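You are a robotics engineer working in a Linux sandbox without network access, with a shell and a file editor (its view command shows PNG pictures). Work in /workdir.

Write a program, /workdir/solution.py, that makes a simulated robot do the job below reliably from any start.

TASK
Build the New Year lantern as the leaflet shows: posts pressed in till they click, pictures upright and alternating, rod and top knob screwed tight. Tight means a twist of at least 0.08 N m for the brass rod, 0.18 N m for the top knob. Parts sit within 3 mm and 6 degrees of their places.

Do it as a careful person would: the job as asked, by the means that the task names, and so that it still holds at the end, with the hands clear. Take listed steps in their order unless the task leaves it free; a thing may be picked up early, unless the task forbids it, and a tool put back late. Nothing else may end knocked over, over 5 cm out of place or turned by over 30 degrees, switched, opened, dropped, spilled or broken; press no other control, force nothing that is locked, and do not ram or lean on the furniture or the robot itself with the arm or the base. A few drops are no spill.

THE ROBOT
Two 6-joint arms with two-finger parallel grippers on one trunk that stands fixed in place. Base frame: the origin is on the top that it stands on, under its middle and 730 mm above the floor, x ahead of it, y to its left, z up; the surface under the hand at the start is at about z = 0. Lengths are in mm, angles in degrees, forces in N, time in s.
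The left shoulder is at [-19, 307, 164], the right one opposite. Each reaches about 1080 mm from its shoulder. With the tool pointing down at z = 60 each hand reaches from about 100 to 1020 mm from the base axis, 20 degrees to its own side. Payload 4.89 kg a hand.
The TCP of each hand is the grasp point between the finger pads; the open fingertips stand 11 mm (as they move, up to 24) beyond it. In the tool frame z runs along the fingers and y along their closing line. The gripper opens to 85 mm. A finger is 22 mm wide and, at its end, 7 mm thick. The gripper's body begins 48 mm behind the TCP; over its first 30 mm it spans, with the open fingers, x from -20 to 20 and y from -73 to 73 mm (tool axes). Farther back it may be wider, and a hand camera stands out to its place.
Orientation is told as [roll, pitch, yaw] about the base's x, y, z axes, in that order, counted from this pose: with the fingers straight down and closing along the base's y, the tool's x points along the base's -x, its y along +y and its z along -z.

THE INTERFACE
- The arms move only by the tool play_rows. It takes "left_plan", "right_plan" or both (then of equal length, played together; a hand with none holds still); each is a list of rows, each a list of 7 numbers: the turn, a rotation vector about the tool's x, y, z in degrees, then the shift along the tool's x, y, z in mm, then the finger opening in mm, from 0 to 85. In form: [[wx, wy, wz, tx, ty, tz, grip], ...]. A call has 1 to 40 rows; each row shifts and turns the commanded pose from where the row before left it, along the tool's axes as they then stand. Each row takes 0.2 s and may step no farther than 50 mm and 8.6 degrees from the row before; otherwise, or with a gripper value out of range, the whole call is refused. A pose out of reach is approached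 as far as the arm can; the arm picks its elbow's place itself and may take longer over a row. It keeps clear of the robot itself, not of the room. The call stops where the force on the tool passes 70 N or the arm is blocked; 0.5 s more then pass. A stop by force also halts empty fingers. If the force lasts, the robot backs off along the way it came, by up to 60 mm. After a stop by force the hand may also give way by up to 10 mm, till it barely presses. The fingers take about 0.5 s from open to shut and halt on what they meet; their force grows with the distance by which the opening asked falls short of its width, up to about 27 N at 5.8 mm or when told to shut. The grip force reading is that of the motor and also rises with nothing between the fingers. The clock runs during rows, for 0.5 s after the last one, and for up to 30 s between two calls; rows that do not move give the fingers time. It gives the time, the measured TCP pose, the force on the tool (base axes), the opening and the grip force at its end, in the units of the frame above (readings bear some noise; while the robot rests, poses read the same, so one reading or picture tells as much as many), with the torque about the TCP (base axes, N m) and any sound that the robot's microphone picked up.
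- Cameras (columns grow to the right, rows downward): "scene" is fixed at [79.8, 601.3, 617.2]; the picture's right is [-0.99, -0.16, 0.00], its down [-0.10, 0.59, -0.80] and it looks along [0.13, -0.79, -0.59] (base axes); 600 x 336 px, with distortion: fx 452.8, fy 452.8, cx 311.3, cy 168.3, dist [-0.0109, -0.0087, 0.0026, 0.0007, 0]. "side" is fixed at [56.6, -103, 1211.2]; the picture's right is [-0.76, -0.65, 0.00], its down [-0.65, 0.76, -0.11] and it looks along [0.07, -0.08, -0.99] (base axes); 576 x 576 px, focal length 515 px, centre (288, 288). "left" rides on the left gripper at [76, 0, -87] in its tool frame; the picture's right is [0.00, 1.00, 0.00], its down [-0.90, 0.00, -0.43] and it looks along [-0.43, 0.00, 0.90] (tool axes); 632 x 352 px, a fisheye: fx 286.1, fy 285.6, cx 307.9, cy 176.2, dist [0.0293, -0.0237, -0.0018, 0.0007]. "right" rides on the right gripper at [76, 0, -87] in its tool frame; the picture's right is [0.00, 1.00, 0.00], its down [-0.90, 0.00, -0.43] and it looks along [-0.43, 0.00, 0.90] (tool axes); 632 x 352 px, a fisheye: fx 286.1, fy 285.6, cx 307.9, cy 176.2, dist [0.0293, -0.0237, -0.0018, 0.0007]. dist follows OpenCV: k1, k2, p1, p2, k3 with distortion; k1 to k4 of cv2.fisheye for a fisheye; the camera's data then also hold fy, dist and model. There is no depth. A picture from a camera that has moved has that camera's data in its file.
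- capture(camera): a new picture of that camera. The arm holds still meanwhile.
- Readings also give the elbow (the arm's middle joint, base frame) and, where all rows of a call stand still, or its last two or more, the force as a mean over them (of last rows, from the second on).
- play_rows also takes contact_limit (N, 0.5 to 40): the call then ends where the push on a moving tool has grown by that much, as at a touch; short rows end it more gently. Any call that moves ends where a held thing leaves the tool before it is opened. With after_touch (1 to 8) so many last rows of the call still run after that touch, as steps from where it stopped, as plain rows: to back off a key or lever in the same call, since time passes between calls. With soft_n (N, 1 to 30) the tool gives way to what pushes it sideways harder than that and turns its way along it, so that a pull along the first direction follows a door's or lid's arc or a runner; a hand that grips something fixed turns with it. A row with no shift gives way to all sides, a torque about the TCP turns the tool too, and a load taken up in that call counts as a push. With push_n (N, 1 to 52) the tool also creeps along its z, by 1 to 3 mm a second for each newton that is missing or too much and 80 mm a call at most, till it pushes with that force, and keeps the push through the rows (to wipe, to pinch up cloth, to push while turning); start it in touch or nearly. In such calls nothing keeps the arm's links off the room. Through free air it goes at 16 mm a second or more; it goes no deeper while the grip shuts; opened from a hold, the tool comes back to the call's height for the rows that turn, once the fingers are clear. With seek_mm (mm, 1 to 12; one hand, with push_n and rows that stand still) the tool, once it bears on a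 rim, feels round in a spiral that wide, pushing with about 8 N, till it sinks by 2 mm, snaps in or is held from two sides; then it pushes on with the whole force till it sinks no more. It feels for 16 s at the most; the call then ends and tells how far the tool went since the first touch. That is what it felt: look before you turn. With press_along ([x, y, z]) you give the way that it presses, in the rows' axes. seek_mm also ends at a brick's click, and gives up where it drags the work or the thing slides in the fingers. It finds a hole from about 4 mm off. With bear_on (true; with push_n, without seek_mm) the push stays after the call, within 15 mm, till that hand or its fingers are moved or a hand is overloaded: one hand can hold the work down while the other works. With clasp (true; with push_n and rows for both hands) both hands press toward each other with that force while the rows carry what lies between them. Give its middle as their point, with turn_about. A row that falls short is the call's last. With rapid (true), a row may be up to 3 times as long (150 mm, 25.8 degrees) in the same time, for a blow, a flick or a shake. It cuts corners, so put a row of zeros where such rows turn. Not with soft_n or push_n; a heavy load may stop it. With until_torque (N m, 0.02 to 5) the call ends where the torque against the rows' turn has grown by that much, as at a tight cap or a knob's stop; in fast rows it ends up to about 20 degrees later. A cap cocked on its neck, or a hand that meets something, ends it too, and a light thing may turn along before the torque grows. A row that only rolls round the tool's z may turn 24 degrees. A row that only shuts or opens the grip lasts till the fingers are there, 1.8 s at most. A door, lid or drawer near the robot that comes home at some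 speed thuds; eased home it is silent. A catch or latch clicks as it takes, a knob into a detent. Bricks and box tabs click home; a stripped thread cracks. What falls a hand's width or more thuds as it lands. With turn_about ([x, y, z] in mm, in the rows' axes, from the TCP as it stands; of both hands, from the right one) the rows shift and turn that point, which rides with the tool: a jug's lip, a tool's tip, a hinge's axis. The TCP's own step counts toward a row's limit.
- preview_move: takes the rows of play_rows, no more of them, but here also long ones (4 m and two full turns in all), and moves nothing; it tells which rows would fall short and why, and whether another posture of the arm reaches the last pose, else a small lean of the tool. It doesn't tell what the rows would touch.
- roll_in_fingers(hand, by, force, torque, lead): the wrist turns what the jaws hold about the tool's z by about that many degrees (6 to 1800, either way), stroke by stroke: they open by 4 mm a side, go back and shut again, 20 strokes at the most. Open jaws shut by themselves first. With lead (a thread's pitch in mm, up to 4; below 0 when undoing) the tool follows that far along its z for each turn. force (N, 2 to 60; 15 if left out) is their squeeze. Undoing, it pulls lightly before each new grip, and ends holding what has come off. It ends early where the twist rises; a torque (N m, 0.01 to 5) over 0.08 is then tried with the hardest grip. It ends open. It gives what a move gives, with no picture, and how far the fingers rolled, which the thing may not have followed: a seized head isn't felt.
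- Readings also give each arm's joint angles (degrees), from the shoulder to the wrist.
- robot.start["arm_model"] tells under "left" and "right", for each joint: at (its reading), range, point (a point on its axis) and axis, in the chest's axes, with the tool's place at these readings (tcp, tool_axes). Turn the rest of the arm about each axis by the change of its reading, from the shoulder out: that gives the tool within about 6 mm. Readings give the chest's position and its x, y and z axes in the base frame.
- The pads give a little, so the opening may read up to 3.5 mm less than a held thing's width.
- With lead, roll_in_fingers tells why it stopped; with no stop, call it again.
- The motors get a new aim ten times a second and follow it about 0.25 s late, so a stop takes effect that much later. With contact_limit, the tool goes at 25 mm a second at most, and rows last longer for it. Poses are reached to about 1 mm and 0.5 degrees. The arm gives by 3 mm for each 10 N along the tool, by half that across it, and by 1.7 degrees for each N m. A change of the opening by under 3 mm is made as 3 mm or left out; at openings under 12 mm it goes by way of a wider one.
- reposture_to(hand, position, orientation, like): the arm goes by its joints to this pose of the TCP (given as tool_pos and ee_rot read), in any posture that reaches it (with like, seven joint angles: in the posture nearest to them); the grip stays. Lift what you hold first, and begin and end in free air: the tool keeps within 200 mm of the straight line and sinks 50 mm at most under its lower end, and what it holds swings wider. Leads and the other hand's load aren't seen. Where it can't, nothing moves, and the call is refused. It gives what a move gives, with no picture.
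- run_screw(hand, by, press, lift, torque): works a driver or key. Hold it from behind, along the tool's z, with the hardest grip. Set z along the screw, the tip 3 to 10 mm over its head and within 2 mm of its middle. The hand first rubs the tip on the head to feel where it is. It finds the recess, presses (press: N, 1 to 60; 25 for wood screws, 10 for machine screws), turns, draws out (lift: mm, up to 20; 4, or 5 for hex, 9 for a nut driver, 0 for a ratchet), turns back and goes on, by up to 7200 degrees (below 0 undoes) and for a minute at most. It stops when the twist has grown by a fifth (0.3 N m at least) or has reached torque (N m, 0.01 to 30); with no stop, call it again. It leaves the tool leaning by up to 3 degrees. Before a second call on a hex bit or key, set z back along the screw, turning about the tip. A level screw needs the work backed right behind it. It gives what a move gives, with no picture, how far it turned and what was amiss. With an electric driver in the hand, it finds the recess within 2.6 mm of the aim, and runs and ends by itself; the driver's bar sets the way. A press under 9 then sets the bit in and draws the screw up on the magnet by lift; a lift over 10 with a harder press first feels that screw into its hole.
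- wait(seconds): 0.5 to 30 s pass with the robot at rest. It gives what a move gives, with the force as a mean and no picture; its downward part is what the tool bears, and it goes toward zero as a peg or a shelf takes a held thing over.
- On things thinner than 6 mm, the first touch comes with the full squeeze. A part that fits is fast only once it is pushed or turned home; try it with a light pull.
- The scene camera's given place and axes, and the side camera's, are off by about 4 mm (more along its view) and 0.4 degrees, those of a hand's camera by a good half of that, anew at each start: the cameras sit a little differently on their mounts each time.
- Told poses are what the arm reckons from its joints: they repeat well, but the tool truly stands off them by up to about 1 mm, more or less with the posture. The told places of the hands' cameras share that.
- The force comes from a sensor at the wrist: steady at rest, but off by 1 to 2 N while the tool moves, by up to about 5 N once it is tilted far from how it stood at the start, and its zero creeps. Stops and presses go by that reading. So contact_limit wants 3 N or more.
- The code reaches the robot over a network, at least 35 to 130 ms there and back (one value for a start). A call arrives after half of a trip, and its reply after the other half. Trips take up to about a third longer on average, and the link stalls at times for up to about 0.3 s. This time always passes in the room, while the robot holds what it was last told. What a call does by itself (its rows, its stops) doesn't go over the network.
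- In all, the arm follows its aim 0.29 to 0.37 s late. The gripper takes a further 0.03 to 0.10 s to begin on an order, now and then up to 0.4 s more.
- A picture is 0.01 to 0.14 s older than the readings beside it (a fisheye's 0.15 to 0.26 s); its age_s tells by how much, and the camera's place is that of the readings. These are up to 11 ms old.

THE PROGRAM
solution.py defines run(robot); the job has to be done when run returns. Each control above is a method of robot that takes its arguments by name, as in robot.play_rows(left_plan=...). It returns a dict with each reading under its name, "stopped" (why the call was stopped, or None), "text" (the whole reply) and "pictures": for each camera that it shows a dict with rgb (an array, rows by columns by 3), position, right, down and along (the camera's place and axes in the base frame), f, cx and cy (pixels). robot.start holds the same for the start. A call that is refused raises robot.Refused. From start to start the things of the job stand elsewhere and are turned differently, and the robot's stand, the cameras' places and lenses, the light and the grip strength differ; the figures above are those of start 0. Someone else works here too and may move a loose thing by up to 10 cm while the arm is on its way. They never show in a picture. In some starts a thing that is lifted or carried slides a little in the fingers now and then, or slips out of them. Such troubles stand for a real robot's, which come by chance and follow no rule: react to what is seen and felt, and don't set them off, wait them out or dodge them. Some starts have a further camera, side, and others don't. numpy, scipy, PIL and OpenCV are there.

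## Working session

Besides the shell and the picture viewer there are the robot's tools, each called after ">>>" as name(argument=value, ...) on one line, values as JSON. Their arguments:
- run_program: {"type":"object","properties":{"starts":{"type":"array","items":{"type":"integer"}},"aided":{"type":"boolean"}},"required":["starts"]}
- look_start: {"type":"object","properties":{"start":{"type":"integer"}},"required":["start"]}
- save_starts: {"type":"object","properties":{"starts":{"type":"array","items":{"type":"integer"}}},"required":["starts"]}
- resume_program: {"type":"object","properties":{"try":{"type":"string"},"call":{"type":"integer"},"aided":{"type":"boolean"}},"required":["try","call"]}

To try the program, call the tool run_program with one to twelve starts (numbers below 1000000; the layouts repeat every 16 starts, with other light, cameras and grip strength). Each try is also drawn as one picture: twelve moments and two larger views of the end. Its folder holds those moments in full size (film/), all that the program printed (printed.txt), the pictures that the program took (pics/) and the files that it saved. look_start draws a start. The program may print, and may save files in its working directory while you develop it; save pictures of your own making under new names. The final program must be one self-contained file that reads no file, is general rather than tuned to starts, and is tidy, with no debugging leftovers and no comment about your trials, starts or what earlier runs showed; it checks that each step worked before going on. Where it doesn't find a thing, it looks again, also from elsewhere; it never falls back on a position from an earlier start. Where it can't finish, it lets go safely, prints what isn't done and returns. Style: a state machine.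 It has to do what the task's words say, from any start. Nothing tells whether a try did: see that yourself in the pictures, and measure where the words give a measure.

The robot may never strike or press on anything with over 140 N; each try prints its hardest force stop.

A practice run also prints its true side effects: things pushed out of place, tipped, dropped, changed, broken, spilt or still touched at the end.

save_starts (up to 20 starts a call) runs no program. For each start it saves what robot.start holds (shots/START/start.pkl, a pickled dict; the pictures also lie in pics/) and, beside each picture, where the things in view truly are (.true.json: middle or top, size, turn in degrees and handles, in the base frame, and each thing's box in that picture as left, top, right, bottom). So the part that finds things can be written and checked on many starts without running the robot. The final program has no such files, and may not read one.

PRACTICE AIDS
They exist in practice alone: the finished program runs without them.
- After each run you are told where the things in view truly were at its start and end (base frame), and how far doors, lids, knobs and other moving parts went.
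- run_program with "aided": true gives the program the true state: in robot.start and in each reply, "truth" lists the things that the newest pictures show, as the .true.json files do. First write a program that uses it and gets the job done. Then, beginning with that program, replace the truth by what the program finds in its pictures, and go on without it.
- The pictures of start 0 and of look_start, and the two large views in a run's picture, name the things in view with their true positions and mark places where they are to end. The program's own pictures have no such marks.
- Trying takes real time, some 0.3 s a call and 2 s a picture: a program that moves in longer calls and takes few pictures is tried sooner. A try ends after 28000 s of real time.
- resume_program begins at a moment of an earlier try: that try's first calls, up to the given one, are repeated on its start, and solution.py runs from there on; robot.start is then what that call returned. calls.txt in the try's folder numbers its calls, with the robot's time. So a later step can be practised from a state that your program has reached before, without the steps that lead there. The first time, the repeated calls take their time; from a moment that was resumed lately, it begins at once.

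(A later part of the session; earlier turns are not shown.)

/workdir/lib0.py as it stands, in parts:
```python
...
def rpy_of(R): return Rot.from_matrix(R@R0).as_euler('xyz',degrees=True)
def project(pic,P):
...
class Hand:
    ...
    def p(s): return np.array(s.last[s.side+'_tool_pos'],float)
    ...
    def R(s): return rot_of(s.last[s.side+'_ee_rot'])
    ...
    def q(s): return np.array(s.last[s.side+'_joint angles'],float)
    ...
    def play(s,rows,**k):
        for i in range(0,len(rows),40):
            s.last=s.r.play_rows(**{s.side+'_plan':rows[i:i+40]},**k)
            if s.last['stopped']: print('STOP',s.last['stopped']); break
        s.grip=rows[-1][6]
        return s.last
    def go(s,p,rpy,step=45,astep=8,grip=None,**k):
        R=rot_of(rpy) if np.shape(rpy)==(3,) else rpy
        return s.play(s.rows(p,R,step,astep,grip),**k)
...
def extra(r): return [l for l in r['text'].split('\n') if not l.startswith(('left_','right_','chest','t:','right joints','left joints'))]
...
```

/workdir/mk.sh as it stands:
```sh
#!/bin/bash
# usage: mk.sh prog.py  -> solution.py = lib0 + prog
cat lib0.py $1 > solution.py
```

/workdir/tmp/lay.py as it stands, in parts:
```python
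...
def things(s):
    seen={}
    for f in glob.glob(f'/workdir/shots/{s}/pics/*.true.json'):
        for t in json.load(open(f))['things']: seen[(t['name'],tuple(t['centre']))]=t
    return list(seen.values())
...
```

View /workdir/tmp/a.png

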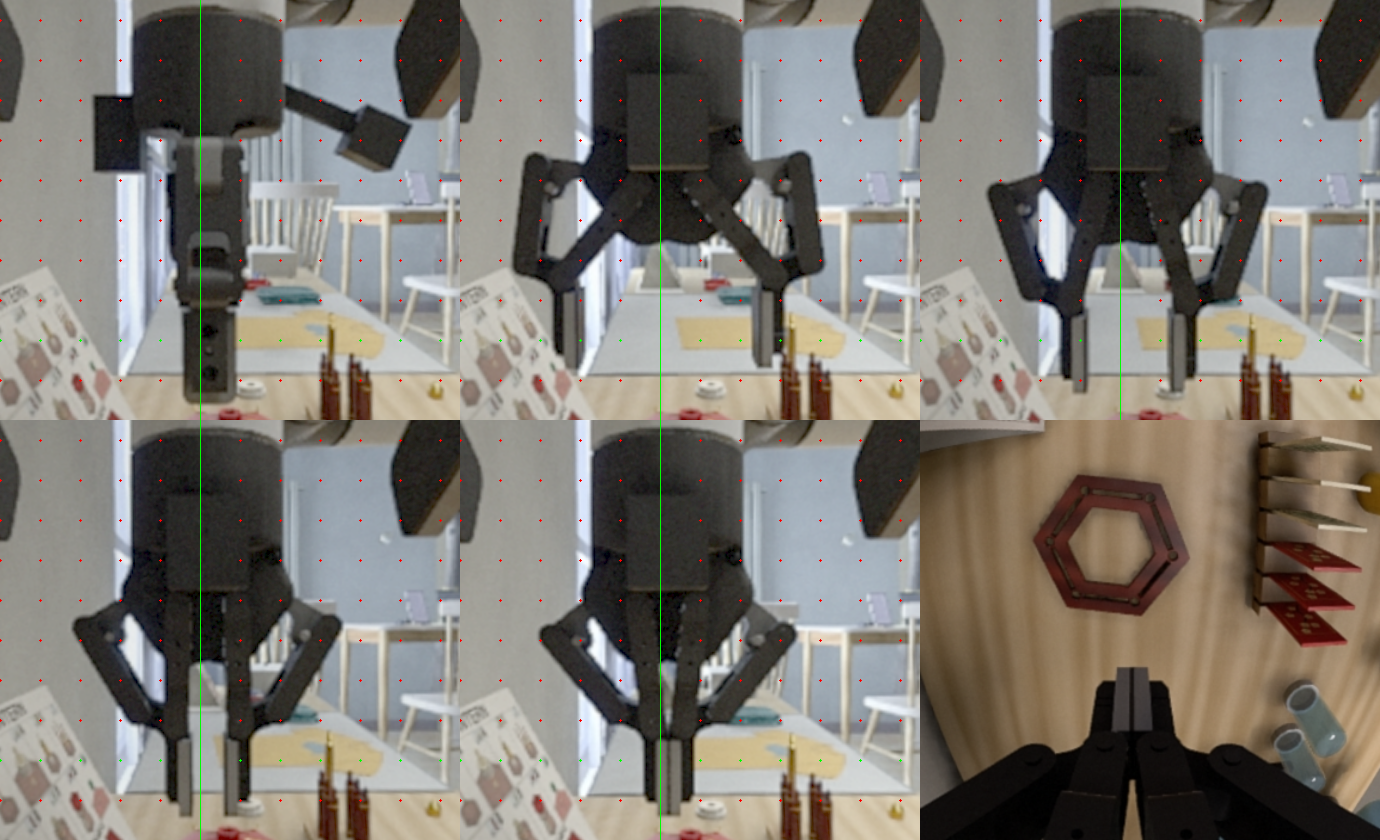

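View /workdir/tmp/b.png

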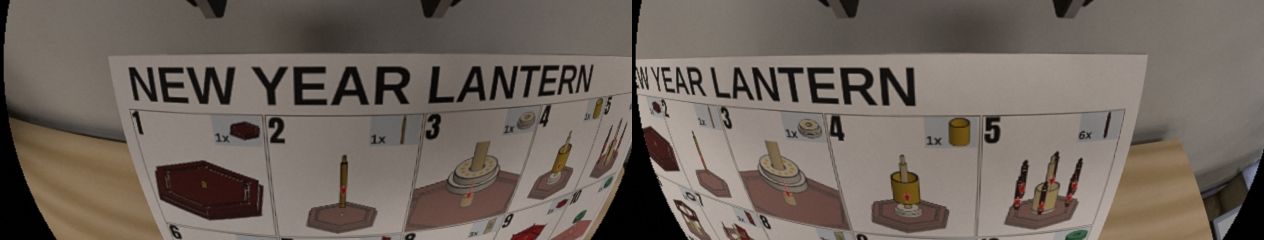

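```bash
cd /workdir && python3 - <<'E'
import sys,numpy as np
sys.path.insert(0,'tmp')
from lay import things
for s in range(16):
    T=things(s); out=[]
    for k in ('pane','post','rod'):
        P=[]
        for t in T:
            if k in t['name'] and t['tilt']<10:
                c=np.array(t['centre'][:2])-[60,-420]; a=np.radians(t['yaw']); e=np.array([np.cos(a),np.sin(a)])
                P+= [c+e*u for u in np.linspace(-26,26,9)] if k=='pane' else [c*(1-7/np.linalg.norm(c))]
        P=np.array(P); i=np.argmin(np.hypot(*P.T)); out.append((k,round(np.hypot(*P[i])),round(np.degrees(np.arctan2(P[i,1],P[i,0])))))
    print(s,out)
E
cat > ex/e4.py <<'E'
def run(robot):
    h=Hand(robot); L=Hand(robot,'left')
    L.go([450,300,400],[0,0,0])
    def at(a):
        t=math.radians(a); return np.array([60+450*math.cos(t)-134*math.sin(t),-420+450*math.sin(t)+134*math.cos(t),400])
    a=round(h.q[0]); h.go(at(a),[0,0,0])
    get=lambda: {i:(t['centre'],t['tilt']) for i,t in enumerate(robot.capture(camera='side')['truth']) if t['centre'][2]>60}
    t0=get(); n=0; sg=-1 if a>-60 else 1
    while -110<a<60 and n<3:
        a+=sg*2; h.go(at(a),[0,0,0],step=8); t=get()
        d=[(t0[i],t[i]) for i in t0 if i in t and t[i]!=t0[i]]
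        if d: print(h.q[0],d); n+=1
    print('end',a)
E
./mk.sh ex/e4.py
```

```text
0 [('pane', 462, 66), ('post', 170, -14), ('rod', 200, -25)]
1 [('pane', 181, 68), ('post', 184, -53), ('rod', 292, -68)]
2 [('pane', 244, 38), ('post', 258, -52), ('rod', 372, -61)]
3 [('pane', 221, 50), ('post', 255, -51), ('rod', 345, -67)]
4 [('pane', 246, 57), ('post', 192, -31), ('rod', 291, -49)]
5 [('pane', 157, 35), ('post', 269, -76), ('rod', 393, -77)]
6 [('pane', 177, 38), ('post', 259, -56), ('rod', 382, -58)]
7 [('pane', 479, 67), ('post', 150, 4), ('rod', 176, -10)]
8 [('pane', 167, 61), ('post', 167, -40), ('rod', 263, -61)]
9 [('pane', 269, 60), ('post', 208, -44), ('rod', 315, -58)]
10 [('pane', 122, 9), ('post', 299, -86), ('rod', 421, -82)]
11 [('pane', 113, 28), ('post', 282, -64), ('rod', 397, -72)]
12 [('pane', 209, 45), ('post', 219, -39), ('rod', 304, -59)]
13 [('pane', 177, 38), ('post', 284, -54), ('rod', 396, -63)]
14 [('pane', 178, 35), ('post', 252, -51), ('rod', 370, -58)]
15 [('pane', 152, 43), ('post', 227, -56), ('rod', 317, -74)]
```

>>> run_program(starts=[11,6,12], aided=true)

```text
start 11: the program ran to its end; ended at 17 s after 21 calls; force stops 0; side effects: ln pane4 is still touched; ln pane1 is still touched; ln pane3 is still touched; picture: runs/006_start11/film.png
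truly, at the start (base frame, mm): lantern base middle [303.0, -537.0, 19.0], turned -178.0 degrees; light ring middle [223.0, -975.0, 10.0], turned 176.0 degrees; shade tube middle [327.0, -167.0, 35.0], turned -85.0 degrees; lantern crown middle [353.0, -329.0, 5.0], turned 86.0 degrees; blossom pane middle [203.0, -190.0, 69.0], turned -6.0 degrees; blossom pane middle [199.0, -225.0, 69.0], turned -6.0 degrees; blossom pane middle [196.0, -261.0, 69.0], turned -6.0 degrees; bamboo pane middle [192.0, -297.0, 69.0], turned -6.0 degrees; bamboo pane middle [189.0, -333.0, 69.0], turned -6.0 degrees; bamboo pane middle [185.0, -369.0, 69.0], turned -6.0 degrees; lantern roof middle [407.0, -773.0, 28.0], turned 80.0 degrees; jade ring middle [297.0, -1018.0, 5.0], turned 34.0 degrees; brass rod middle [185.0, -804.0, 92.0], turned 170.0 degrees; lantern post middle [186.0, -680.0, 69.0], turned 170.0 degrees; lantern post middle [178.0, -720.0, 69.0], turned 170.0 degrees; lantern post middle [171.0, -759.0, 69.0], turned 170.0 degrees
truly, at the end (base frame, mm): lantern base middle [303.0, -537.0, 19.0], turned -178.0 degrees; light ring middle [223.0, -975.0, 10.0], turned 176.0 degrees; shade tube middle [327.0, -167.0, 35.0], turned -85.0 degrees; lantern crown middle [353.0, -329.0, 5.0], turned 86.0 degrees; blossom pane middle [203.0, -191.0, 69.0], turned -5.0 degrees; blossom pane middle [199.0, -227.0, 69.0], turned -5.0 degrees; blossom pane middle [197.0, -260.0, 69.0], turned -5.0 degrees; bamboo pane middle [200.0, -302.0, 71.0], turned -5.0 degrees; bamboo pane middle [190.0, -337.0, 69.0], turned -5.0 degrees; bamboo pane middle [186.0, -370.0, 69.0], turned -5.0 degrees; lantern roof middle [407.0, -773.0, 28.0], turned 80.0 degrees; jade ring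 middle [297.0, -1018.0, 5.0], turned 34.0 degrees; brass rod middle [185.0, -804.0, 92.0], turned 170.0 degrees; lantern post middle [186.0, -680.0, 69.0], turned 170.0 degrees; lantern post middle [178.0, -720.0, 69.0], turned 170.0 degrees; lantern post middle [171.0, -759.0, 69.0], turned 170.0 degrees
-14.0 [(([192.0, -297.0, 69.0], 0), ([194.0, -298.0, 70.0], 2))]
-16.0 [(([192.0, -297.0, 69.0], 0), ([197.0, -300.0, 71.0], 5)), (([189.0, -333.0, 69.0], 0), ([189.0, -334.0, 69.0], 1))]
-18.1 [(([203.0, -190.0, 69.0], 0), ([203.0, -191.0, 69.0], 0)), (([199.0, -225.0, 69.0], 0), ([199.0, -227.0, 69.0], 0)), (([196.0, -261.0, 69.0], 0), ([197.0, -260.0, 69.0], 3)), (([192.0, -297.0, 69.0], 0), ([200.0, -302.0, 71.0], 6)), (([189.0, -333.0, 69.0], 0), ([190.0, -337.0, 69.0], 3)), (([185.0, -369.0, 69.0], 0), ([186.0, -370.0, 69.0], 0))]
end -18

start 6: the program ran to its end; ended at 28 s after 37 calls; force stops 0; side effects: ln pane3 is still touched; ln pane5 is still touched; picture: runs/006_start6/film.png
truly, at the start (base frame, mm): lantern base middle [308.0, -433.0, 19.0], turned 6.0 degrees; light ring middle [159.0, -917.0, 10.0], turned -95.0 degrees; lantern crown middle [421.0, -212.0, 5.0], turned 93.0 degrees; blossom pane middle [225.0, -130.0, 69.0], turned 0.0 degrees; blossom pane middle [225.0, -166.0, 69.0], turned 0.0 degrees; blossom pane middle [225.0, -202.0, 69.0], turned 0.0 degrees; bamboo pane middle [225.0, -238.0, 69.0], turned 0.0 degrees; bamboo pane middle [225.0, -274.0, 69.0], turned 0.0 degrees; bamboo pane middle [225.0, -310.0, 69.0], turned 0.0 degrees; lantern roof middle [428.0, -677.0, 28.0], turned -90.0 degrees; jade ring middle [495.0, -816.0, 5.0], turned -88.0 degrees; brass rod middle [266.0, -750.0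, 92.0], turned -163.0 degrees; lantern post middle [210.0, -640.0, 69.0], turned -163.0 degrees; lantern post middle [221.0, -678.0, 69.0], turned -163.0 degrees; lantern post middle [233.0, -717.0, 69.0], turned -163.0 degrees; lantern post middle [252.0, -627.0, 69.0], turned -163.0 degrees
truly, at the end (base frame, mm): lantern base middle [308.0, -433.0, 19.0], turned 6.0 degrees; light ring middle [159.0, -917.0, 10.0], turned -95.0 degrees; shade tube middle [21.0, -292.0, 35.0], turned -141.0 degrees; lantern crown middle [421.0, -212.0, 5.0], turned 93.0 degrees; blossom pane middle [225.0, -130.0, 69.0], turned 0.0 degrees; blossom pane middle [225.0, -166.0, 69.0], turned 0.0 degrees; blossom pane middle [225.0, -202.0, 69.0], turned 0.0 degrees; bamboo pane middle [225.0, -238.0, 69.0], turned 0.0 degrees; bamboo pane middle [228.0, -274.0, 70.0], turned 0.0 degrees; bamboo pane middle [233.0, -312.0, 71.0], turned 0.0 degrees; lantern roof middle [428.0, -677.0, 28.0], turned -90.0 degrees; jade ring middle [495.0, -816.0, 5.0], turned -88.0 degrees; brass rod middle [266.0, -750.0, 92.0], turned -163.0 degrees; lantern post middle [210.0, -640.0, 69.0], turned -163.0 degrees; lantern post middle [221.0, -678.0, 69.0], turned -163.0 degrees; lantern post middle [233.0, -717.0, 69.0], turned -163.0 degrees
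-29.1 [(([225.0, -310.0, 69.0], 0), ([227.0, -312.0, 70.0], 3))]
-31.1 [(([225.0, -274.0, 69.0], 0), ([227.0, -274.0, 70.0], 2)), (([225.0, -310.0, 69.0], 0), ([230.0, -312.0, 70.0], 4))]
-33.0 [(([225.0, -274.0, 69.0], 0), ([228.0, -274.0, 70.0], 3)), (([225.0, -310.0, 69.0], 0), ([233.0, -312.0, 71.0], 6))]
end -33

start 12: the program ran to its end; ended at 25 s after 33 calls; force stops 0; side effects: none; picture: runs/006_start12/film.png
truly, at the start (base frame, mm): lantern base middle [278.0, -410.0, 19.0], turned 16.0 degrees; light ring middle [335.0, -829.0, 10.0], turned 162.0 degrees; shade tube middle [143.0, -162.0, 35.0], turned -77.0 degrees; lantern crown middle [414.0, -49.0, 5.0], turned 149.0 degrees; blossom pane middle [245.0, -93.0, 69.0], turned -4.0 degrees; blossom pane middle [242.0, -129.0, 69.0], turned -4.0 degrees; blossom pane middle [240.0, -165.0, 69.0], turned -4.0 degrees; bamboo pane middle [238.0, -201.0, 69.0], turned -4.0 degrees; bamboo pane middle [235.0, -237.0, 69.0], turned -4.0 degrees; bamboo pane middle [233.0, -273.0, 69.0], turned -4.0 degrees; lantern roof middle [420.0, -655.0, 28.0], turned -90.0 degrees; jade ring middle [107.0, -673.0, 5.0], turned -85.0 degrees; brass rod middle [222.0, -685.0, 92.0], turned 163.0 degrees; lantern post middle [236.0, -562.0, 69.0], turned 163.0 degrees; lantern post middle [225.0, -600.0, 69.0], turned 163.0 degrees; lantern post middle [213.0, -639.0, 69.0], turned 163.0 degrees
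truly, at the end (base frame, mm): lantern base middle [278.0, -410.0, 19.0], turned 16.0 degrees; light ring middle [335.0, -829.0, 10.0], turned 162.0 degrees; shade tube middle [143.0, -162.0, 35.0], turned -77.0 degrees; lantern crown middle [414.0, -49.0, 5.0], turned 149.0 degrees; blossom pane middle [245.0, -93.0, 69.0], turned -4.0 degrees; blossom pane middle [242.0, -129.0, 69.0], turned -4.0 degrees; blossom pane middle [240.0, -165.0, 69.0], turned -4.0 degrees; bamboo pane middle [238.0, -201.0, 69.0], turned -4.0 degrees; bamboo pane middle [235.0, -237.0, 69.0], turned -4.0 degrees; bamboo pane middle [233.0, -271.0, 69.0], turned -4.0 degrees; lantern roof middle [420.0, -655.0, 28.0], turned -90.0 degrees; jade ring middle [107.0, -673.0, 5.0], turned -85.0 degrees; brass rod middle [222.0, -685.0, 92.0], turned 163.0 degrees; lantern post middle [236.0, -562.0, 69.0], turned 163.0 degrees; lantern post middle [225.0, -600.0, 69.0], turned 163.0 degrees; lantern post middle [213.0, -639.0, 69.0], turned 163.0 degrees
-38.1 [(([233.0, -273.0, 69.0], 0), ([233.0, -272.0, 69.0], 1))]
-40.0 [(([233.0, -273.0, 69.0], 0), ([233.0, -271.0, 69.0], 2))]
-42.1 [(([233.0, -273.0, 69.0], 0), ([233.0, -271.0, 69.0], 2))]
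end -42
```

```bash
cd /workdir && mkdir -p src && cat > src/a_core.py <<'E'
"""Builds the New Year lantern with the right arm, guided by its hand camera.

Lengths are in mm, angles in degrees, forces in N; places are in the robot's base frame.
"""
import itertools
import math

import cv2
import numpy as np
from scipy import ndimage, optimize
from scipy.spatial.transform import Rotation

# ---------------------------------------------------------------- small geometry

UP = np.array([0.0, 0.0, 1.0])
TOOL_DOWN = np.diag([-1.0, 1.0, -1.0])
MIRROR = np.diag([1.0, -1.0, 1.0])


def vec(*values):
    return np.hstack(values).astype(float)


def norm(v):
    return float(np.linalg.norm(v))


def unit(v):
    return v / (np.linalg.norm(v, axis=-1, keepdims=True) + 1e-12)


def wrap(angle, period=360.0):
    return (angle + period / 2) % period - period / 2


def heading(angle):
    return vec(math.cos(math.radians(angle)), math.sin(math.radians(angle)), 0)


def bearing(v):
    return math.degrees(math.atan2(v[1], v[0]))


def turn(rotvec):
    return Rotation.from_rotvec(rotvec, degrees=True).as_matrix()


def rotvec_of(matrix):
    return Rotation.from_matrix(matrix).as_rotvec(degrees=True)


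def yawed(angle):
    return turn(UP * angle)


def tool_axes(yaw, lean=0.0):
    """Tool axes: the camera sits on the side opposite to yaw, a positive lean points the fingers to yaw."""
    return yawed(yaw) @ turn([0, -lean, 0]) @ TOOL_DOWN


class Pose:
    """A rigid placement: position p and axes R."""

    def __init__(self, p=(0, 0, 0), R=np.eye(3)):
        self.p, self.R = np.array(p, float), np.array(R, float)

    def __matmul__(self, other):
        return Pose(self.p + self.R @ other.p, self.R @ other.R)

    def __call__(self, points):
        return np.asarray(points, float) @ self.R.T + self.p

    def __add__(self, shift):
        return Pose(self.p + shift, self.R)

    def inverse(self):
        return Pose(-self.R.T @ self.p, self.R.T)

    def towards(self, other, share):
        return Pose(self.p + share * (other.p - self.p), self.R @ turn(share * rotvec_of(self.R.T @ other.R)))

    def gap_to(self, other):
        return norm(other.p - self.p), norm(rotvec_of(self.R.T @ other.R))

    @property
    def yaw(self):
        return bearing(self.R[:, 0])

    @property
    def tilt(self):
        return math.degrees(math.acos(np.clip(self.R[2, 2], -1, 1)))


def flat(xy, yaw=0.0, z=0.0):
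    return Pose(vec(xy[:2], z), yawed(yaw))


class Trouble(Exception):
    """A step did not work; the state machine decides whether to try again."""


# ---------------------------------------------------------------- the arm's shape

ARM_BASE = vec(60, -420, 164)
SHOULDER_OUT, FOREARM_IN, WRIST_OUT = 138.0, 131.0, 127.0
UPPER_ARM, FOREARM, WRIST_LINK, HAND = 425.0, 392.0, 100.0, 242.0
SIDE_OFFSET = SHOULDER_OUT - FOREARM_IN + WRIST_OUT
JOINT_LOW = vec(-165, -90, 0, 8, -60, 18, -171)
JOINT_HIGH = vec(165, 100, 0, 160, 265, 162, 171)
SHOULDER_RADIUS = 84.0
SHOULDER_SWEEP = SHOULDER_OUT + SHOULDER_RADIUS


def chain(q):
    """Shoulder, elbow (both ends) and wrist points of the right arm, and its tool pose."""
    swing, lift, _, bend, nod, sway, roll = np.radians(q)
    ahead = vec(math.cos(swing), math.sin(swing), 0)
    left = vec(-ahead[1], ahead[0], 0)
    along = lambda angle: math.sin(angle) * ahead + math.cos(angle) * UP
    shoulder = ARM_BASE + SHOULDER_OUT * left
    elbow = shoulder + UPPER_ARM * along(lift)
    inner_elbow = elbow - FOREARM_IN * left
    wrist1 = inner_elbow + FOREARM * along(lift + bend)
    wrist2 = wrist1 + WRIST_OUT * left
    link = along(lift + bend - nod + math.pi / 2)
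    wrist3 = wrist2 + WRIST_LINK * link
    z = left * math.cos(sway) - along(lift + bend - nod) * math.sin(sway)
    x = -link * math.cos(roll) - np.cross(z, link) * math.sin(roll)
    tool = Pose(wrist3 + HAND * z, np.stack([x, np.cross(z, x), z], 1))
    return (shoulder, elbow, inner_elbow, wrist1, wrist2, wrist3), tool


def tool_at(q):
    return chain(q)[1]


def joints_for(tool):
    """The right arm's joint angles, elbow up and facing its work, or None where it can't reach."""
    z = tool.R[:, 2]
    wrist = tool.p - HAND * z - ARM_BASE
    out = math.hypot(wrist[0], wrist[1])
    if out < SIDE_OFFSET + 15:
        return None
    swing = bearing(wrist) - math.degrees(math.asin(SIDE_OFFSET / out))
    ahead, left = heading(swing), heading(swing + 90)
    link = unit(np.cross(z, left))
    reach, rise = (wrist - WRIST_LINK * link) @ ahead, (wrist - WRIST_LINK * link)[2]
    cosine = (reach ** 2 + rise ** 2 - UPPER_ARM ** 2 - FOREARM ** 2) / (2 * UPPER_ARM * FOREARM)
    if abs(cosine) > 1:
        return None
    bend = math.acos(cosine)
    lift = math.atan2(reach, rise) - math.atan2(FOREARM * math.sin(bend), UPPER_ARM + FOREARM * cosine)
    nod = lift + bend - math.atan2(-link[2], link @ ahead)
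    sway = math.acos(np.clip(z @ left, -1, 1))
    roll = math.atan2(tool.R[:, 0] @ np.cross(link, z), -tool.R[:, 0] @ link)
    q = vec(wrap(swing), np.degrees([lift, 0, bend, nod, sway, roll]))
    return q if np.all(q >= JOINT_LOW) and np.all(q <= JOINT_HIGH) else None


def fingertip(opening):
    """How far the fingertips stand beyond the TCP."""
    return 11 + 57 * (math.sqrt(1 - ((opening / 2 - 5) / 57) ** 2) - 0.753)


def beads(a, b, radius, count):
    return np.c_[np.linspace(a, b, count), np.linspace(*np.broadcast_to(radius, 2), count)]


HAND_BODY = np.array([[0, -10, -68, 20], [0, 10, -68, 20], [0, -24, -88, 20], [0, 24, -88, 20], [0, 0, -120, 42],
                      [82, 0, -101, 24], [55, 0, -115, 13], [-44, -7, -96, 16], [-44, 7, -96, 16],
                      [-44, 0, -111, 21], [0, 0, -160, 48], [0, 0, -195, 52]], float)


def hand_balls(opening):
    """Balls (x, y, z, radius) that cover the gripper and its camera, in the tool frame."""
    tip, half = fingertip(opening), opening / 2
    parts = [HAND_BODY]
    for side, edge in itertools.product((-1, 1), (-1, 1)):
        crank = vec(6 * edge, side * (56 + opening / 7), -62 - opening * 0.29)
        parts.append(beads((5 * edge, side * (half + 6), tip - 6), (5 * edge, side * (half + 6), tip - 33), 6, 4))
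        parts.append(beads((11 * edge, side * (half + 7), tip - 45), (11 * edge, side * 13, -80), 8, 4))
        parts.append(beads((6 * edge, side * (half + 24), tip - 47), crank, 9, 4))
    return np.vstack(parts)


def arm_balls(points):
    shoulder, elbow, inner_elbow, wrist1, wrist2, wrist3 = points
    return np.vstack([beads(ARM_BASE, shoulder, SHOULDER_RADIUS, 5), beads(shoulder, elbow, SHOULDER_RADIUS, 9)[1:],
                      beads(inner_elbow, wrist1, (78, 62), 8), beads(wrist1, wrist2, 62, 4)[1:],
                      beads(wrist2, wrist3, 62, 3)[1:]])


def placed(pose, balls):
    return np.c_[pose(balls[:, :3]), balls[:, 3]]


def ball_gap(a, b):
    return float((np.linalg.norm(a[:, None, :3] - b[None, :, :3], axis=2) - a[:, 3:] - b[:, 3]).min())
E
python3 - <<'E'
import pickle,sys
sys.path.insert(0,'/workdir')
import lib0,numpy as np,cv2
exec(open('/workdir/src/a_core.py').read())
for q in ([-38.8,7.4,0,112.6,142.1,72.9,-35.5],[-58.8,-12.5,0,115.6,89.2,110.9,-56.2]):
    t=tool_at(q); print(t.p,lib0.rpy_of(t.R),joints_for(t))
print(lib0.rpy_of(tool_axes(30,20)),[fingertip(w) for w in (0,14,30,58,85)])
ims=[]
for s,c in ((3,'scene'),(2,'scene'),(15,'scene'),(13,'scene')):
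    d=pickle.load(open(f'/workdir/shots/{s}/start.pkl','rb')); p=d['pictures'][c]; im=p['rgb'][...,::-1].copy()
    for x in (-200,-100,0,100):
        P=np.array([[x,0,z] for z in range(0,1000,100)],float); uv=lib0.project(p,P)
        for (u,v),Q in zip(uv,P):
            if (Q-p['position'])@p['along']>50: cv2.circle(im,(int(u),int(v)),2,(0,255,0) if x==0 else (0,0,255),-1)
    ims.append(im)
cv2.imwrite('/workdir/tmp/a.png',np.vstack([np.hstack(ims[:2]),np.hstack(ims[2:])]))
E
```

```text
[ 635.81028088 -619.71715086  212.77482872] [ 2.14831170e-01 -2.76775348e+01  1.05146136e-02] [-38.8   7.4   0.  112.6 142.1  72.9 -35.5]
[ 273.05662568 -679.77722473  246.59854761] [ 0.44133474 24.92304662  0.07341341] [-58.8 -12.5   0.  115.6  89.2 110.9 -56.2]
[  0. -20.  30.] [24.85927826631356, 25.043901474504455, 24.194951386392802, 19.78006381884226, 11.006264063762552]
```

View /workdir/tmp/a.png

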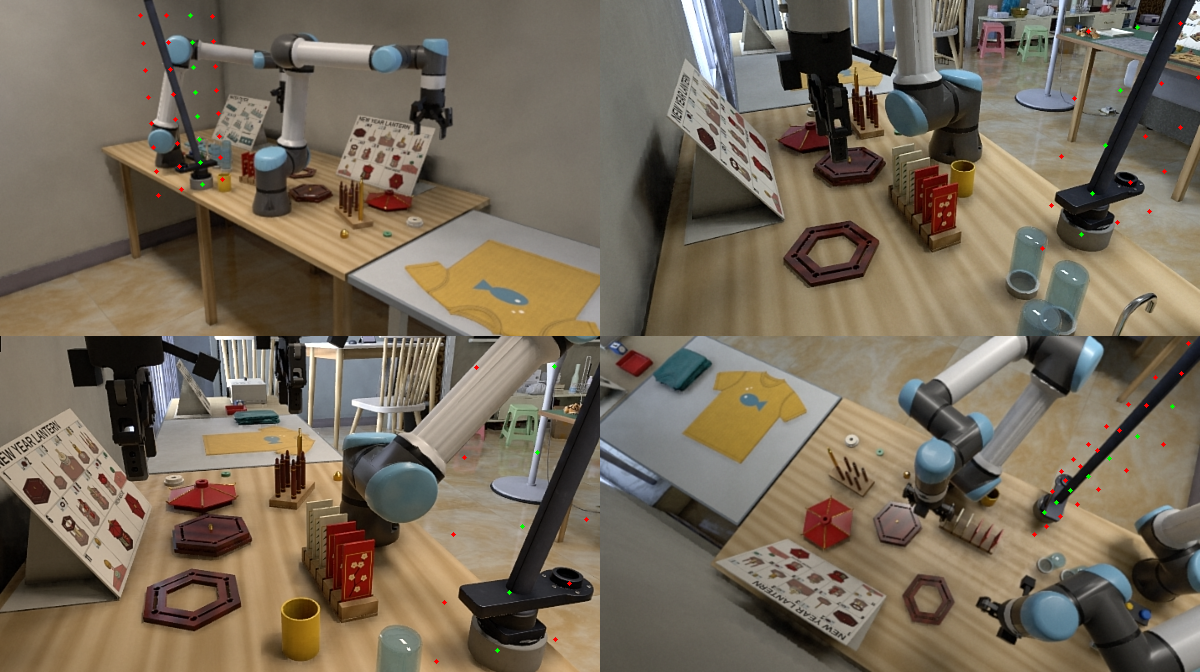

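```bash
cd /workdir && cat > ex/e5.py <<'E'
def run(robot):
    h=Hand(robot); L=Hand(robot,'left'); rng=np.random.default_rng(0)
    L.go([450,250,400],[0,0,0])
    p=h.p; R=h.R
    def step(d,w=(0,0,0),n=1,tail=0,**k):
        nonlocal p,R
        R2=Rot.from_rotvec(w,degrees=True).as_matrix()@R
        rows=h.rows(p+d,R2,p0=p,Ra=R,step=max(1e-3,min(45,np.linalg.norm(d)/n+1e-6)))+[[0,0,0,0,0,0,85]]*tail
        r=h.play(rows,**k); p=p+d; R=R2
        print(np.round(d,1),w,'err',np.round(h.p-p,1),np.round(Rot.from_matrix(h.R@R.T).as_rotvec(degrees=True),1),extra(r))
    step(np.array([400,-620,330])-p)
    for i in range(14): step(rng.uniform(-20,20,3),n=2)
    print('tail')
    for i in range(5): step(rng.uniform(-20,20,3),n=2,tail=3)
    print('small')
    for i in range(8): step(np.array([.4,0,0]))
    for i in range(4): step(np.array([0,0,-3.]))
    for i in range(4): step(np.array([0,0,-3.]),contact_limit=5)
    for i in range(3): step(np.zeros(3),(0,0,2))
    r=robot.preview_move(right_plan=h.rows(np.array([400,-620,100.]),h.R,step=999)); print(r)
    r=robot.preview_move(right_plan=h.rows(np.array([400,-620,100.]),h.R,step=999)+h.rows(np.array([160,-520,20.]),h.R,step=999,p0=np.array([400,-620,100.]))); print(r)
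    r=robot.preview_move(right_plan=h.rows(np.array([1400,-620,100.]),h.R,step=999)); print(r)
E
./mk.sh ex/e5.py
```

```text
(no output)
```

>>> run_program(starts=[2], aided=true)

```text
start 2: the program ran to its end; ended at 46 s after 43 calls; force stops 0; side effects: none; picture: runs/007_start2/film.png
truly, at the start (base frame, mm): lantern base middle [359.0, -442.0, 19.0], turned -12.0 degrees; light ring middle [366.0, -871.0, 10.0], turned 89.0 degrees; shade tube middle [145.0, -237.0, 35.0], turned 46.0 degrees; lantern crown middle [475.0, -148.0, 5.0], turned -7.0 degrees; blossom pane middle [271.0, -91.0, 69.0], turned 3.0 degrees; blossom pane middle [273.0, -127.0, 69.0], turned 3.0 degrees; blossom pane middle [274.0, -162.0, 69.0], turned 3.0 degrees; bamboo pane middle [276.0, -198.0, 69.0], turned 3.0 degrees; bamboo pane middle [277.0, -234.0, 69.0], turned 3.0 degrees; bamboo pane middle [279.0, -270.0, 69.0], turned 3.0 degrees; lantern roof middle [415.0, -657.0, 28.0], turned -180.0 degrees; jade ring middle [159.0, -602.0, 5.0], turned -76.0 degrees; brass rod middle [243.0, -752.0, 92.0], turned 180.0 degrees; lantern post middle [222.0, -630.0, 69.0], turned 180.0 degrees; lantern post middle [222.0, -670.0, 69.0], turned 180.0 degrees; lantern post middle [221.0, -710.0, 69.0], turned 180.0 degrees
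truly, at the end (base frame, mm): lantern base middle [359.0, -442.0, 19.0], turned -12.0 degrees; light ring middle [366.0, -871.0, 10.0], turned 89.0 degrees; shade tube middle [145.0, -237.0, 35.0], turned 46.0 degrees; lantern crown middle [475.0, -148.0, 5.0], turned -7.0 degrees; blossom pane middle [271.0, -91.0, 69.0], turned 3.0 degrees; blossom pane middle [273.0, -127.0, 69.0], turned 3.0 degrees; blossom pane middle [274.0, -162.0, 69.0], turned 3.0 degrees; bamboo pane middle [276.0, -198.0, 69.0], turned 3.0 degrees; bamboo pane middle [277.0, -234.0, 69.0], turned 3.0 degrees; bamboo pane middle [279.0, -270.0, 69.0], turned 3.0 degrees; lantern roof middle [415.0, -657.0, 28.0], turned -180.0 degrees; jade ring middle [159.0, -602.0, 5.0], turned -76.0 degrees; brass rod middle [243.0, -752.0, 92.0], turned 180.0 degrees; lantern post middle [222.0, -630.0, 69.0], turned 180.0 degrees; lantern post middle [222.0, -670.0, 69.0], turned 180.0 degrees; lantern post middle [221.0, -710.0, 69.0], turned 180.0 degrees
 484.0 mm and 0.0 degrees; no clear posture reaches the last pose from here)', 'right hand would fall short': 'row 2 (row 2: joint 3 at its end (1 is at the shoulder); short by 484.0 mm and 0.0 degrees; no clear posture reaches the last pose from here)', 'truth': [{'name': 'lantern base', 'centre': [359.0, -442.0, 19.0], 'size': [188.0, 163.0, 37.0], 'yaw': -12.0, 'tilt': 0, 'foot_top_z': [0.0, 37.0]}, {'name': 'light ring', 'centre': [366.0, -871.0, 10.0], 'size': [58.0, 58.0, 20.0], 'yaw': 89.0, 'tilt': 0, 'foot_top_z': [0.0, 20.0]}, {'name': 'shade tube', 'centre': [145.0, -237.0, 35.0], 'size': [55.0, 55.0, 70.0], 'yaw': 46.0, 'tilt': 0, 'foot_top_z': [0.0, 70.0]}, {'name': 'lantern crown', 'centre': [475.0, -148.0, 5.0], 'size': [180.0, 156.0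, 10.0], 'yaw': -7.0, 'tilt': 0, 'foot_top_z': [0.0, 10.0]}, {'name': 'blossom pane', 'centre': [271.0, -91.0, 69.0], 'size': [52.0, 4.0, 126.0], 'yaw': 3.0, 'tilt': 0, 'foot_top_z': [6.0, 132.0]}, {'name': 'blossom pane', 'centre': [273.0, -127.0, 69.0], 'size': [52.0, 4.0, 126.0], 'yaw': 3.0, 'tilt': 0, 'foot_top_z': [6.0, 132.0]}, {'name': 'blossom pane', 'centre': [274.0, -162.0, 69.0], 'size': [52.0, 4.0, 126.0], 'yaw': 3.0, 'tilt': 0, 'foot_top_z': [6.0, 132.0]}, {'name': 'bamboo pane', 'centre': [276.0, -198.0, 69.0], 'size': [52.0, 4.0, 126.0], 'yaw': 3.0, 'tilt': 0, 'foot_top_z': [6.0, 132.0]}, {'name': 'bamboo pane', 'centre': [277.0, -234.0, 69.0], 'size': [52.0, 4.0, 126.0], 'yaw': 3.0, 'tilt': 0, 'foot_top_z': [6.0, 132.0]}, {'name': 'bamboo pane', 'centre': [279.0, -270.0, 69.0], 'size': [52.0, 4.0, 126.0], 'yaw': 3.0, 'tilt': 0, 'foot_top_z': [6.0, 132.0]}, {'name': 'lantern roof', 'centre': [415.0, -657.0, 28.0], 'size': [213.0, 186.0, 56.0], 'yaw': -180.0, 'tilt': 0, 'foot_top_z': [0.0, 56.0]}, {'name': 'jade ring', 'centre': [159.0, -602.0, 5.0], 'size': [30.0, 30.0, 10.0], 'yaw': -76.0, 'tilt': 0, 'foot_top_z': [0.0, 10.0]}, {'name': 'brass rod', 'centre': [243.0, -752.0, 92.0], 'size': [14.0, 14.0, 175.0], 'yaw': 180.0, 'tilt': 0, 'foot_top_z': [5.0, 180.0]}, {'name': 'lantern post', 'centre': [222.0, -630.0, 69.0], 'size': [14.0, 14.0, 117.0], 'yaw': 180.0, 'tilt': 0, 'foot_top_z': [10.0, 127.0]}, {'name': 'lantern post', 'centre': [222.0, -670.0, 69.0], 'size': [14.0, 14.0, 117.0], 'yaw': 180.0, 'tilt': 0, 'foot_top_z': [10.0, 127.0]}, {'name': 'lantern post', 'centre': [221.0, -710.0, 69.0], 'size': [14.0, 14.0, 117.0], 'yaw': 180.0, 'tilt': 0, 'foot_top_z': [10.0, 127.0]}], 'pictures': {}}
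```

```bash
cd /workdir && sed "s/'truth'.*//" runs/007_start2/printed.txt | cut -c1-600
```

```text
[ 50.8 282.7  -5.5] (0, 0, 0) err [0.2 0.9 0.1] [-0.2  0.   0. ] []
[  5.5  -9.2 -18.4] (0, 0, 0) err [ 0.6  0.3 -0.2] [0. 0. 0.] []
[-19.3  12.5  16.5] (0, 0, 0) err [0.2 0.2 0.1] [-0.1 -0.1 -0. ] []
[4.3 9.2 1.7] (0, 0, 0) err [-0.   0.2  0.3] [-0.1  0.   0. ] []
[ 17.4  12.6 -19.9] (0, 0, 0) err [0.1 0.3 0.1] [-0.1  0.   0. ] []
[ 14.3 -18.7   9.2] (0, 0, 0) err [-0.   0.2 -0.2] [0. 0. 0.] []
[-13.   14.5   1.7] (0, 0, 0) err [ 0.5  0.7 -0.1] [-0.1 -0.1 -0. ] []
[ -8.   -3.1 -18.9] (0, 0, 0) err [-0.2  0.5 -0.3] [0. 0. 0.] []
[-15.    6.8   5.9] (0, 0, 0) err [ 0.3  1.  -0.5] [ 0.  -0.1  0. ] []
[ 4.6 -4.7 19.9] (0, 0, 0) err [ 0.1  0.3 -0.5] [0. 0. 0.] []
[19.2  7.4  6. ] (0, 0, 0) err [0.6 1.1 0. ] [-0.1  0.   0. ] []
[  7.5  -4.4 -14.6] (0, 0, 0) err [0.  0.8 0.1] [0. 0. 0.] []
[ 8.9  1.  -7.6] (0, 0, 0) err [ 0.2  0.5 -0.3] [0. 0. 0.] []
[-0.6 15.6 17.4] (0, 0, 0) err [0.3 0.8 0. ] [-0.1  0.   0. ] []
[-5.7  2.9 -7.1] (0, 0, 0) err [ 0.5  0.3 -0.3] [ 0.  -0.1  0. ] []
tail
[ 3.8 -6.5 -4.3] (0, 0, 0) err [-0.1  0.9 -0.3] [0. 0. 0.] []
[ 15.6 -10.9   4.9] (0, 0, 0) err [-0.1  0.6  0.3] [0. 0. 0.] []
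[-16.6  13.3  11.5] (0, 0, 0) err [-0.   0.2 -0.3] [0. 0. 0.] []
[-10.4  15.1 -17.7] (0, 0, 0) err [ 0.4  0.3 -0.1] [0. 0. 0.] []
[ -6.6 -14.   -2. ] (0, 0, 0) err [-0.1  0.9 -0.2] [0. 0. 0.] []
small
[0.4 0.  0. ] (0, 0, 0) err [-0.5  0.9 -0.2] [0. 0. 0.] []
[0.4 0.  0. ] (0, 0, 0) err [ 0.3  0.3 -0.3] [0. 0. 0.] []
[0.4 0.  0. ] (0, 0, 0) err [-0.1  0.3 -0.3] [0. 0. 0.] []
[0.4 0.  0. ] (0, 0, 0) err [ 0.3 -0.1 -0.2] [0. 0. 0.] []
[0.4 0.  0. ] (0, 0, 0) err [ 0.5  0.9 -0.4] [0. 0. 0.] []
[0.4 0.  0. ] (0, 0, 0) err [-0.   0.9 -0.4] [0. 0. 0.] []
[0.4 0.  0. ] (0, 0, 0) err [ 0.6  0.5 -0.6] [0. 0. 0.] []
[0.4 0.  0. ] (0, 0, 0) err [ 0.1  0.4 -0.6] [0. 0. 0.] []
[ 0.  0. -3.] (0, 0, 0) err [-0.1  0.4 -0.8] [0. 0. 0.] []
[ 0.  0. -3.] (0, 0, 0) err [0.2 0.5 0.2] [0. 0. 0.] []
[ 0.  0. -3.] (0, 0, 0) err [ 0.2  0.3 -0.1] [0. 0. 0.] []
[ 0.  0. -3.] (0, 0, 0) err [0.1 0.4 0. ] [0. 0. 0.] []
[ 0.  0. -3.] (0, 0, 0) err [ 0.1  0.4 -0.1] [0. 0. 0.] []
[ 0.  0. -3.] (0, 0, 0) err [ 0.3  0.3 -0.4] [0. 0. 0.] []
[ 0.  0. -3.] (0, 0, 0) err [ 0.1  0.5 -0.3] [0. 0. 0.] []
[ 0.  0. -3.] (0, 0, 0) err [ 0.2  0.5 -0.3] [0. 0. 0.] []
[0. 0. 0.] (0, 0, 2) err [ 0.2  0.6 -0.4] [0. 0. 0.] []
[0. 0. 0.] (0, 0, 2) err [ 0.2  0.6 -0.4] [0.  0.  0.1] []
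[0. 0. 0.] (0, 0, 2) err [ 0.2  0.6 -0.5] [0.  0.  0.1] []
{'stopped': None, 'text': 'every row is in reach', 'every row is in reach': '', 
{'stopped': None, 'text': "right hand would fall short: row 2 (row 2: the arm would meet the robot's body; short by 98.0 mm and 0.0 degrees; no clear posture reaches the last pose from here; it does with the tool turned by [19.0, 23.0, 0.0] degrees about the base axes)", 'right hand would fall short': "row 2 (row 2: the arm would meet the robot's body; short by 98.0 mm and 0.0 degrees; no clear posture reaches the last pose from here; it does with the tool turned by [19.0, 23.0, 0.0] degrees about the base axes)", 
{'stopped': None, 'text': 'right hand would fall short: row 2 (row 2: joint 3 at its end (1 is at the shoulder); short by 484.0 mm and 0.0 degrees; no clear posture reaches the last pose from here)', 'right hand would fall short': 'row 2 (row 2: joint 3 at its end (1 is at the shoulder); short by 484.0 mm and 0.0 degrees; no clear posture reaches the last pose from here)', 
```

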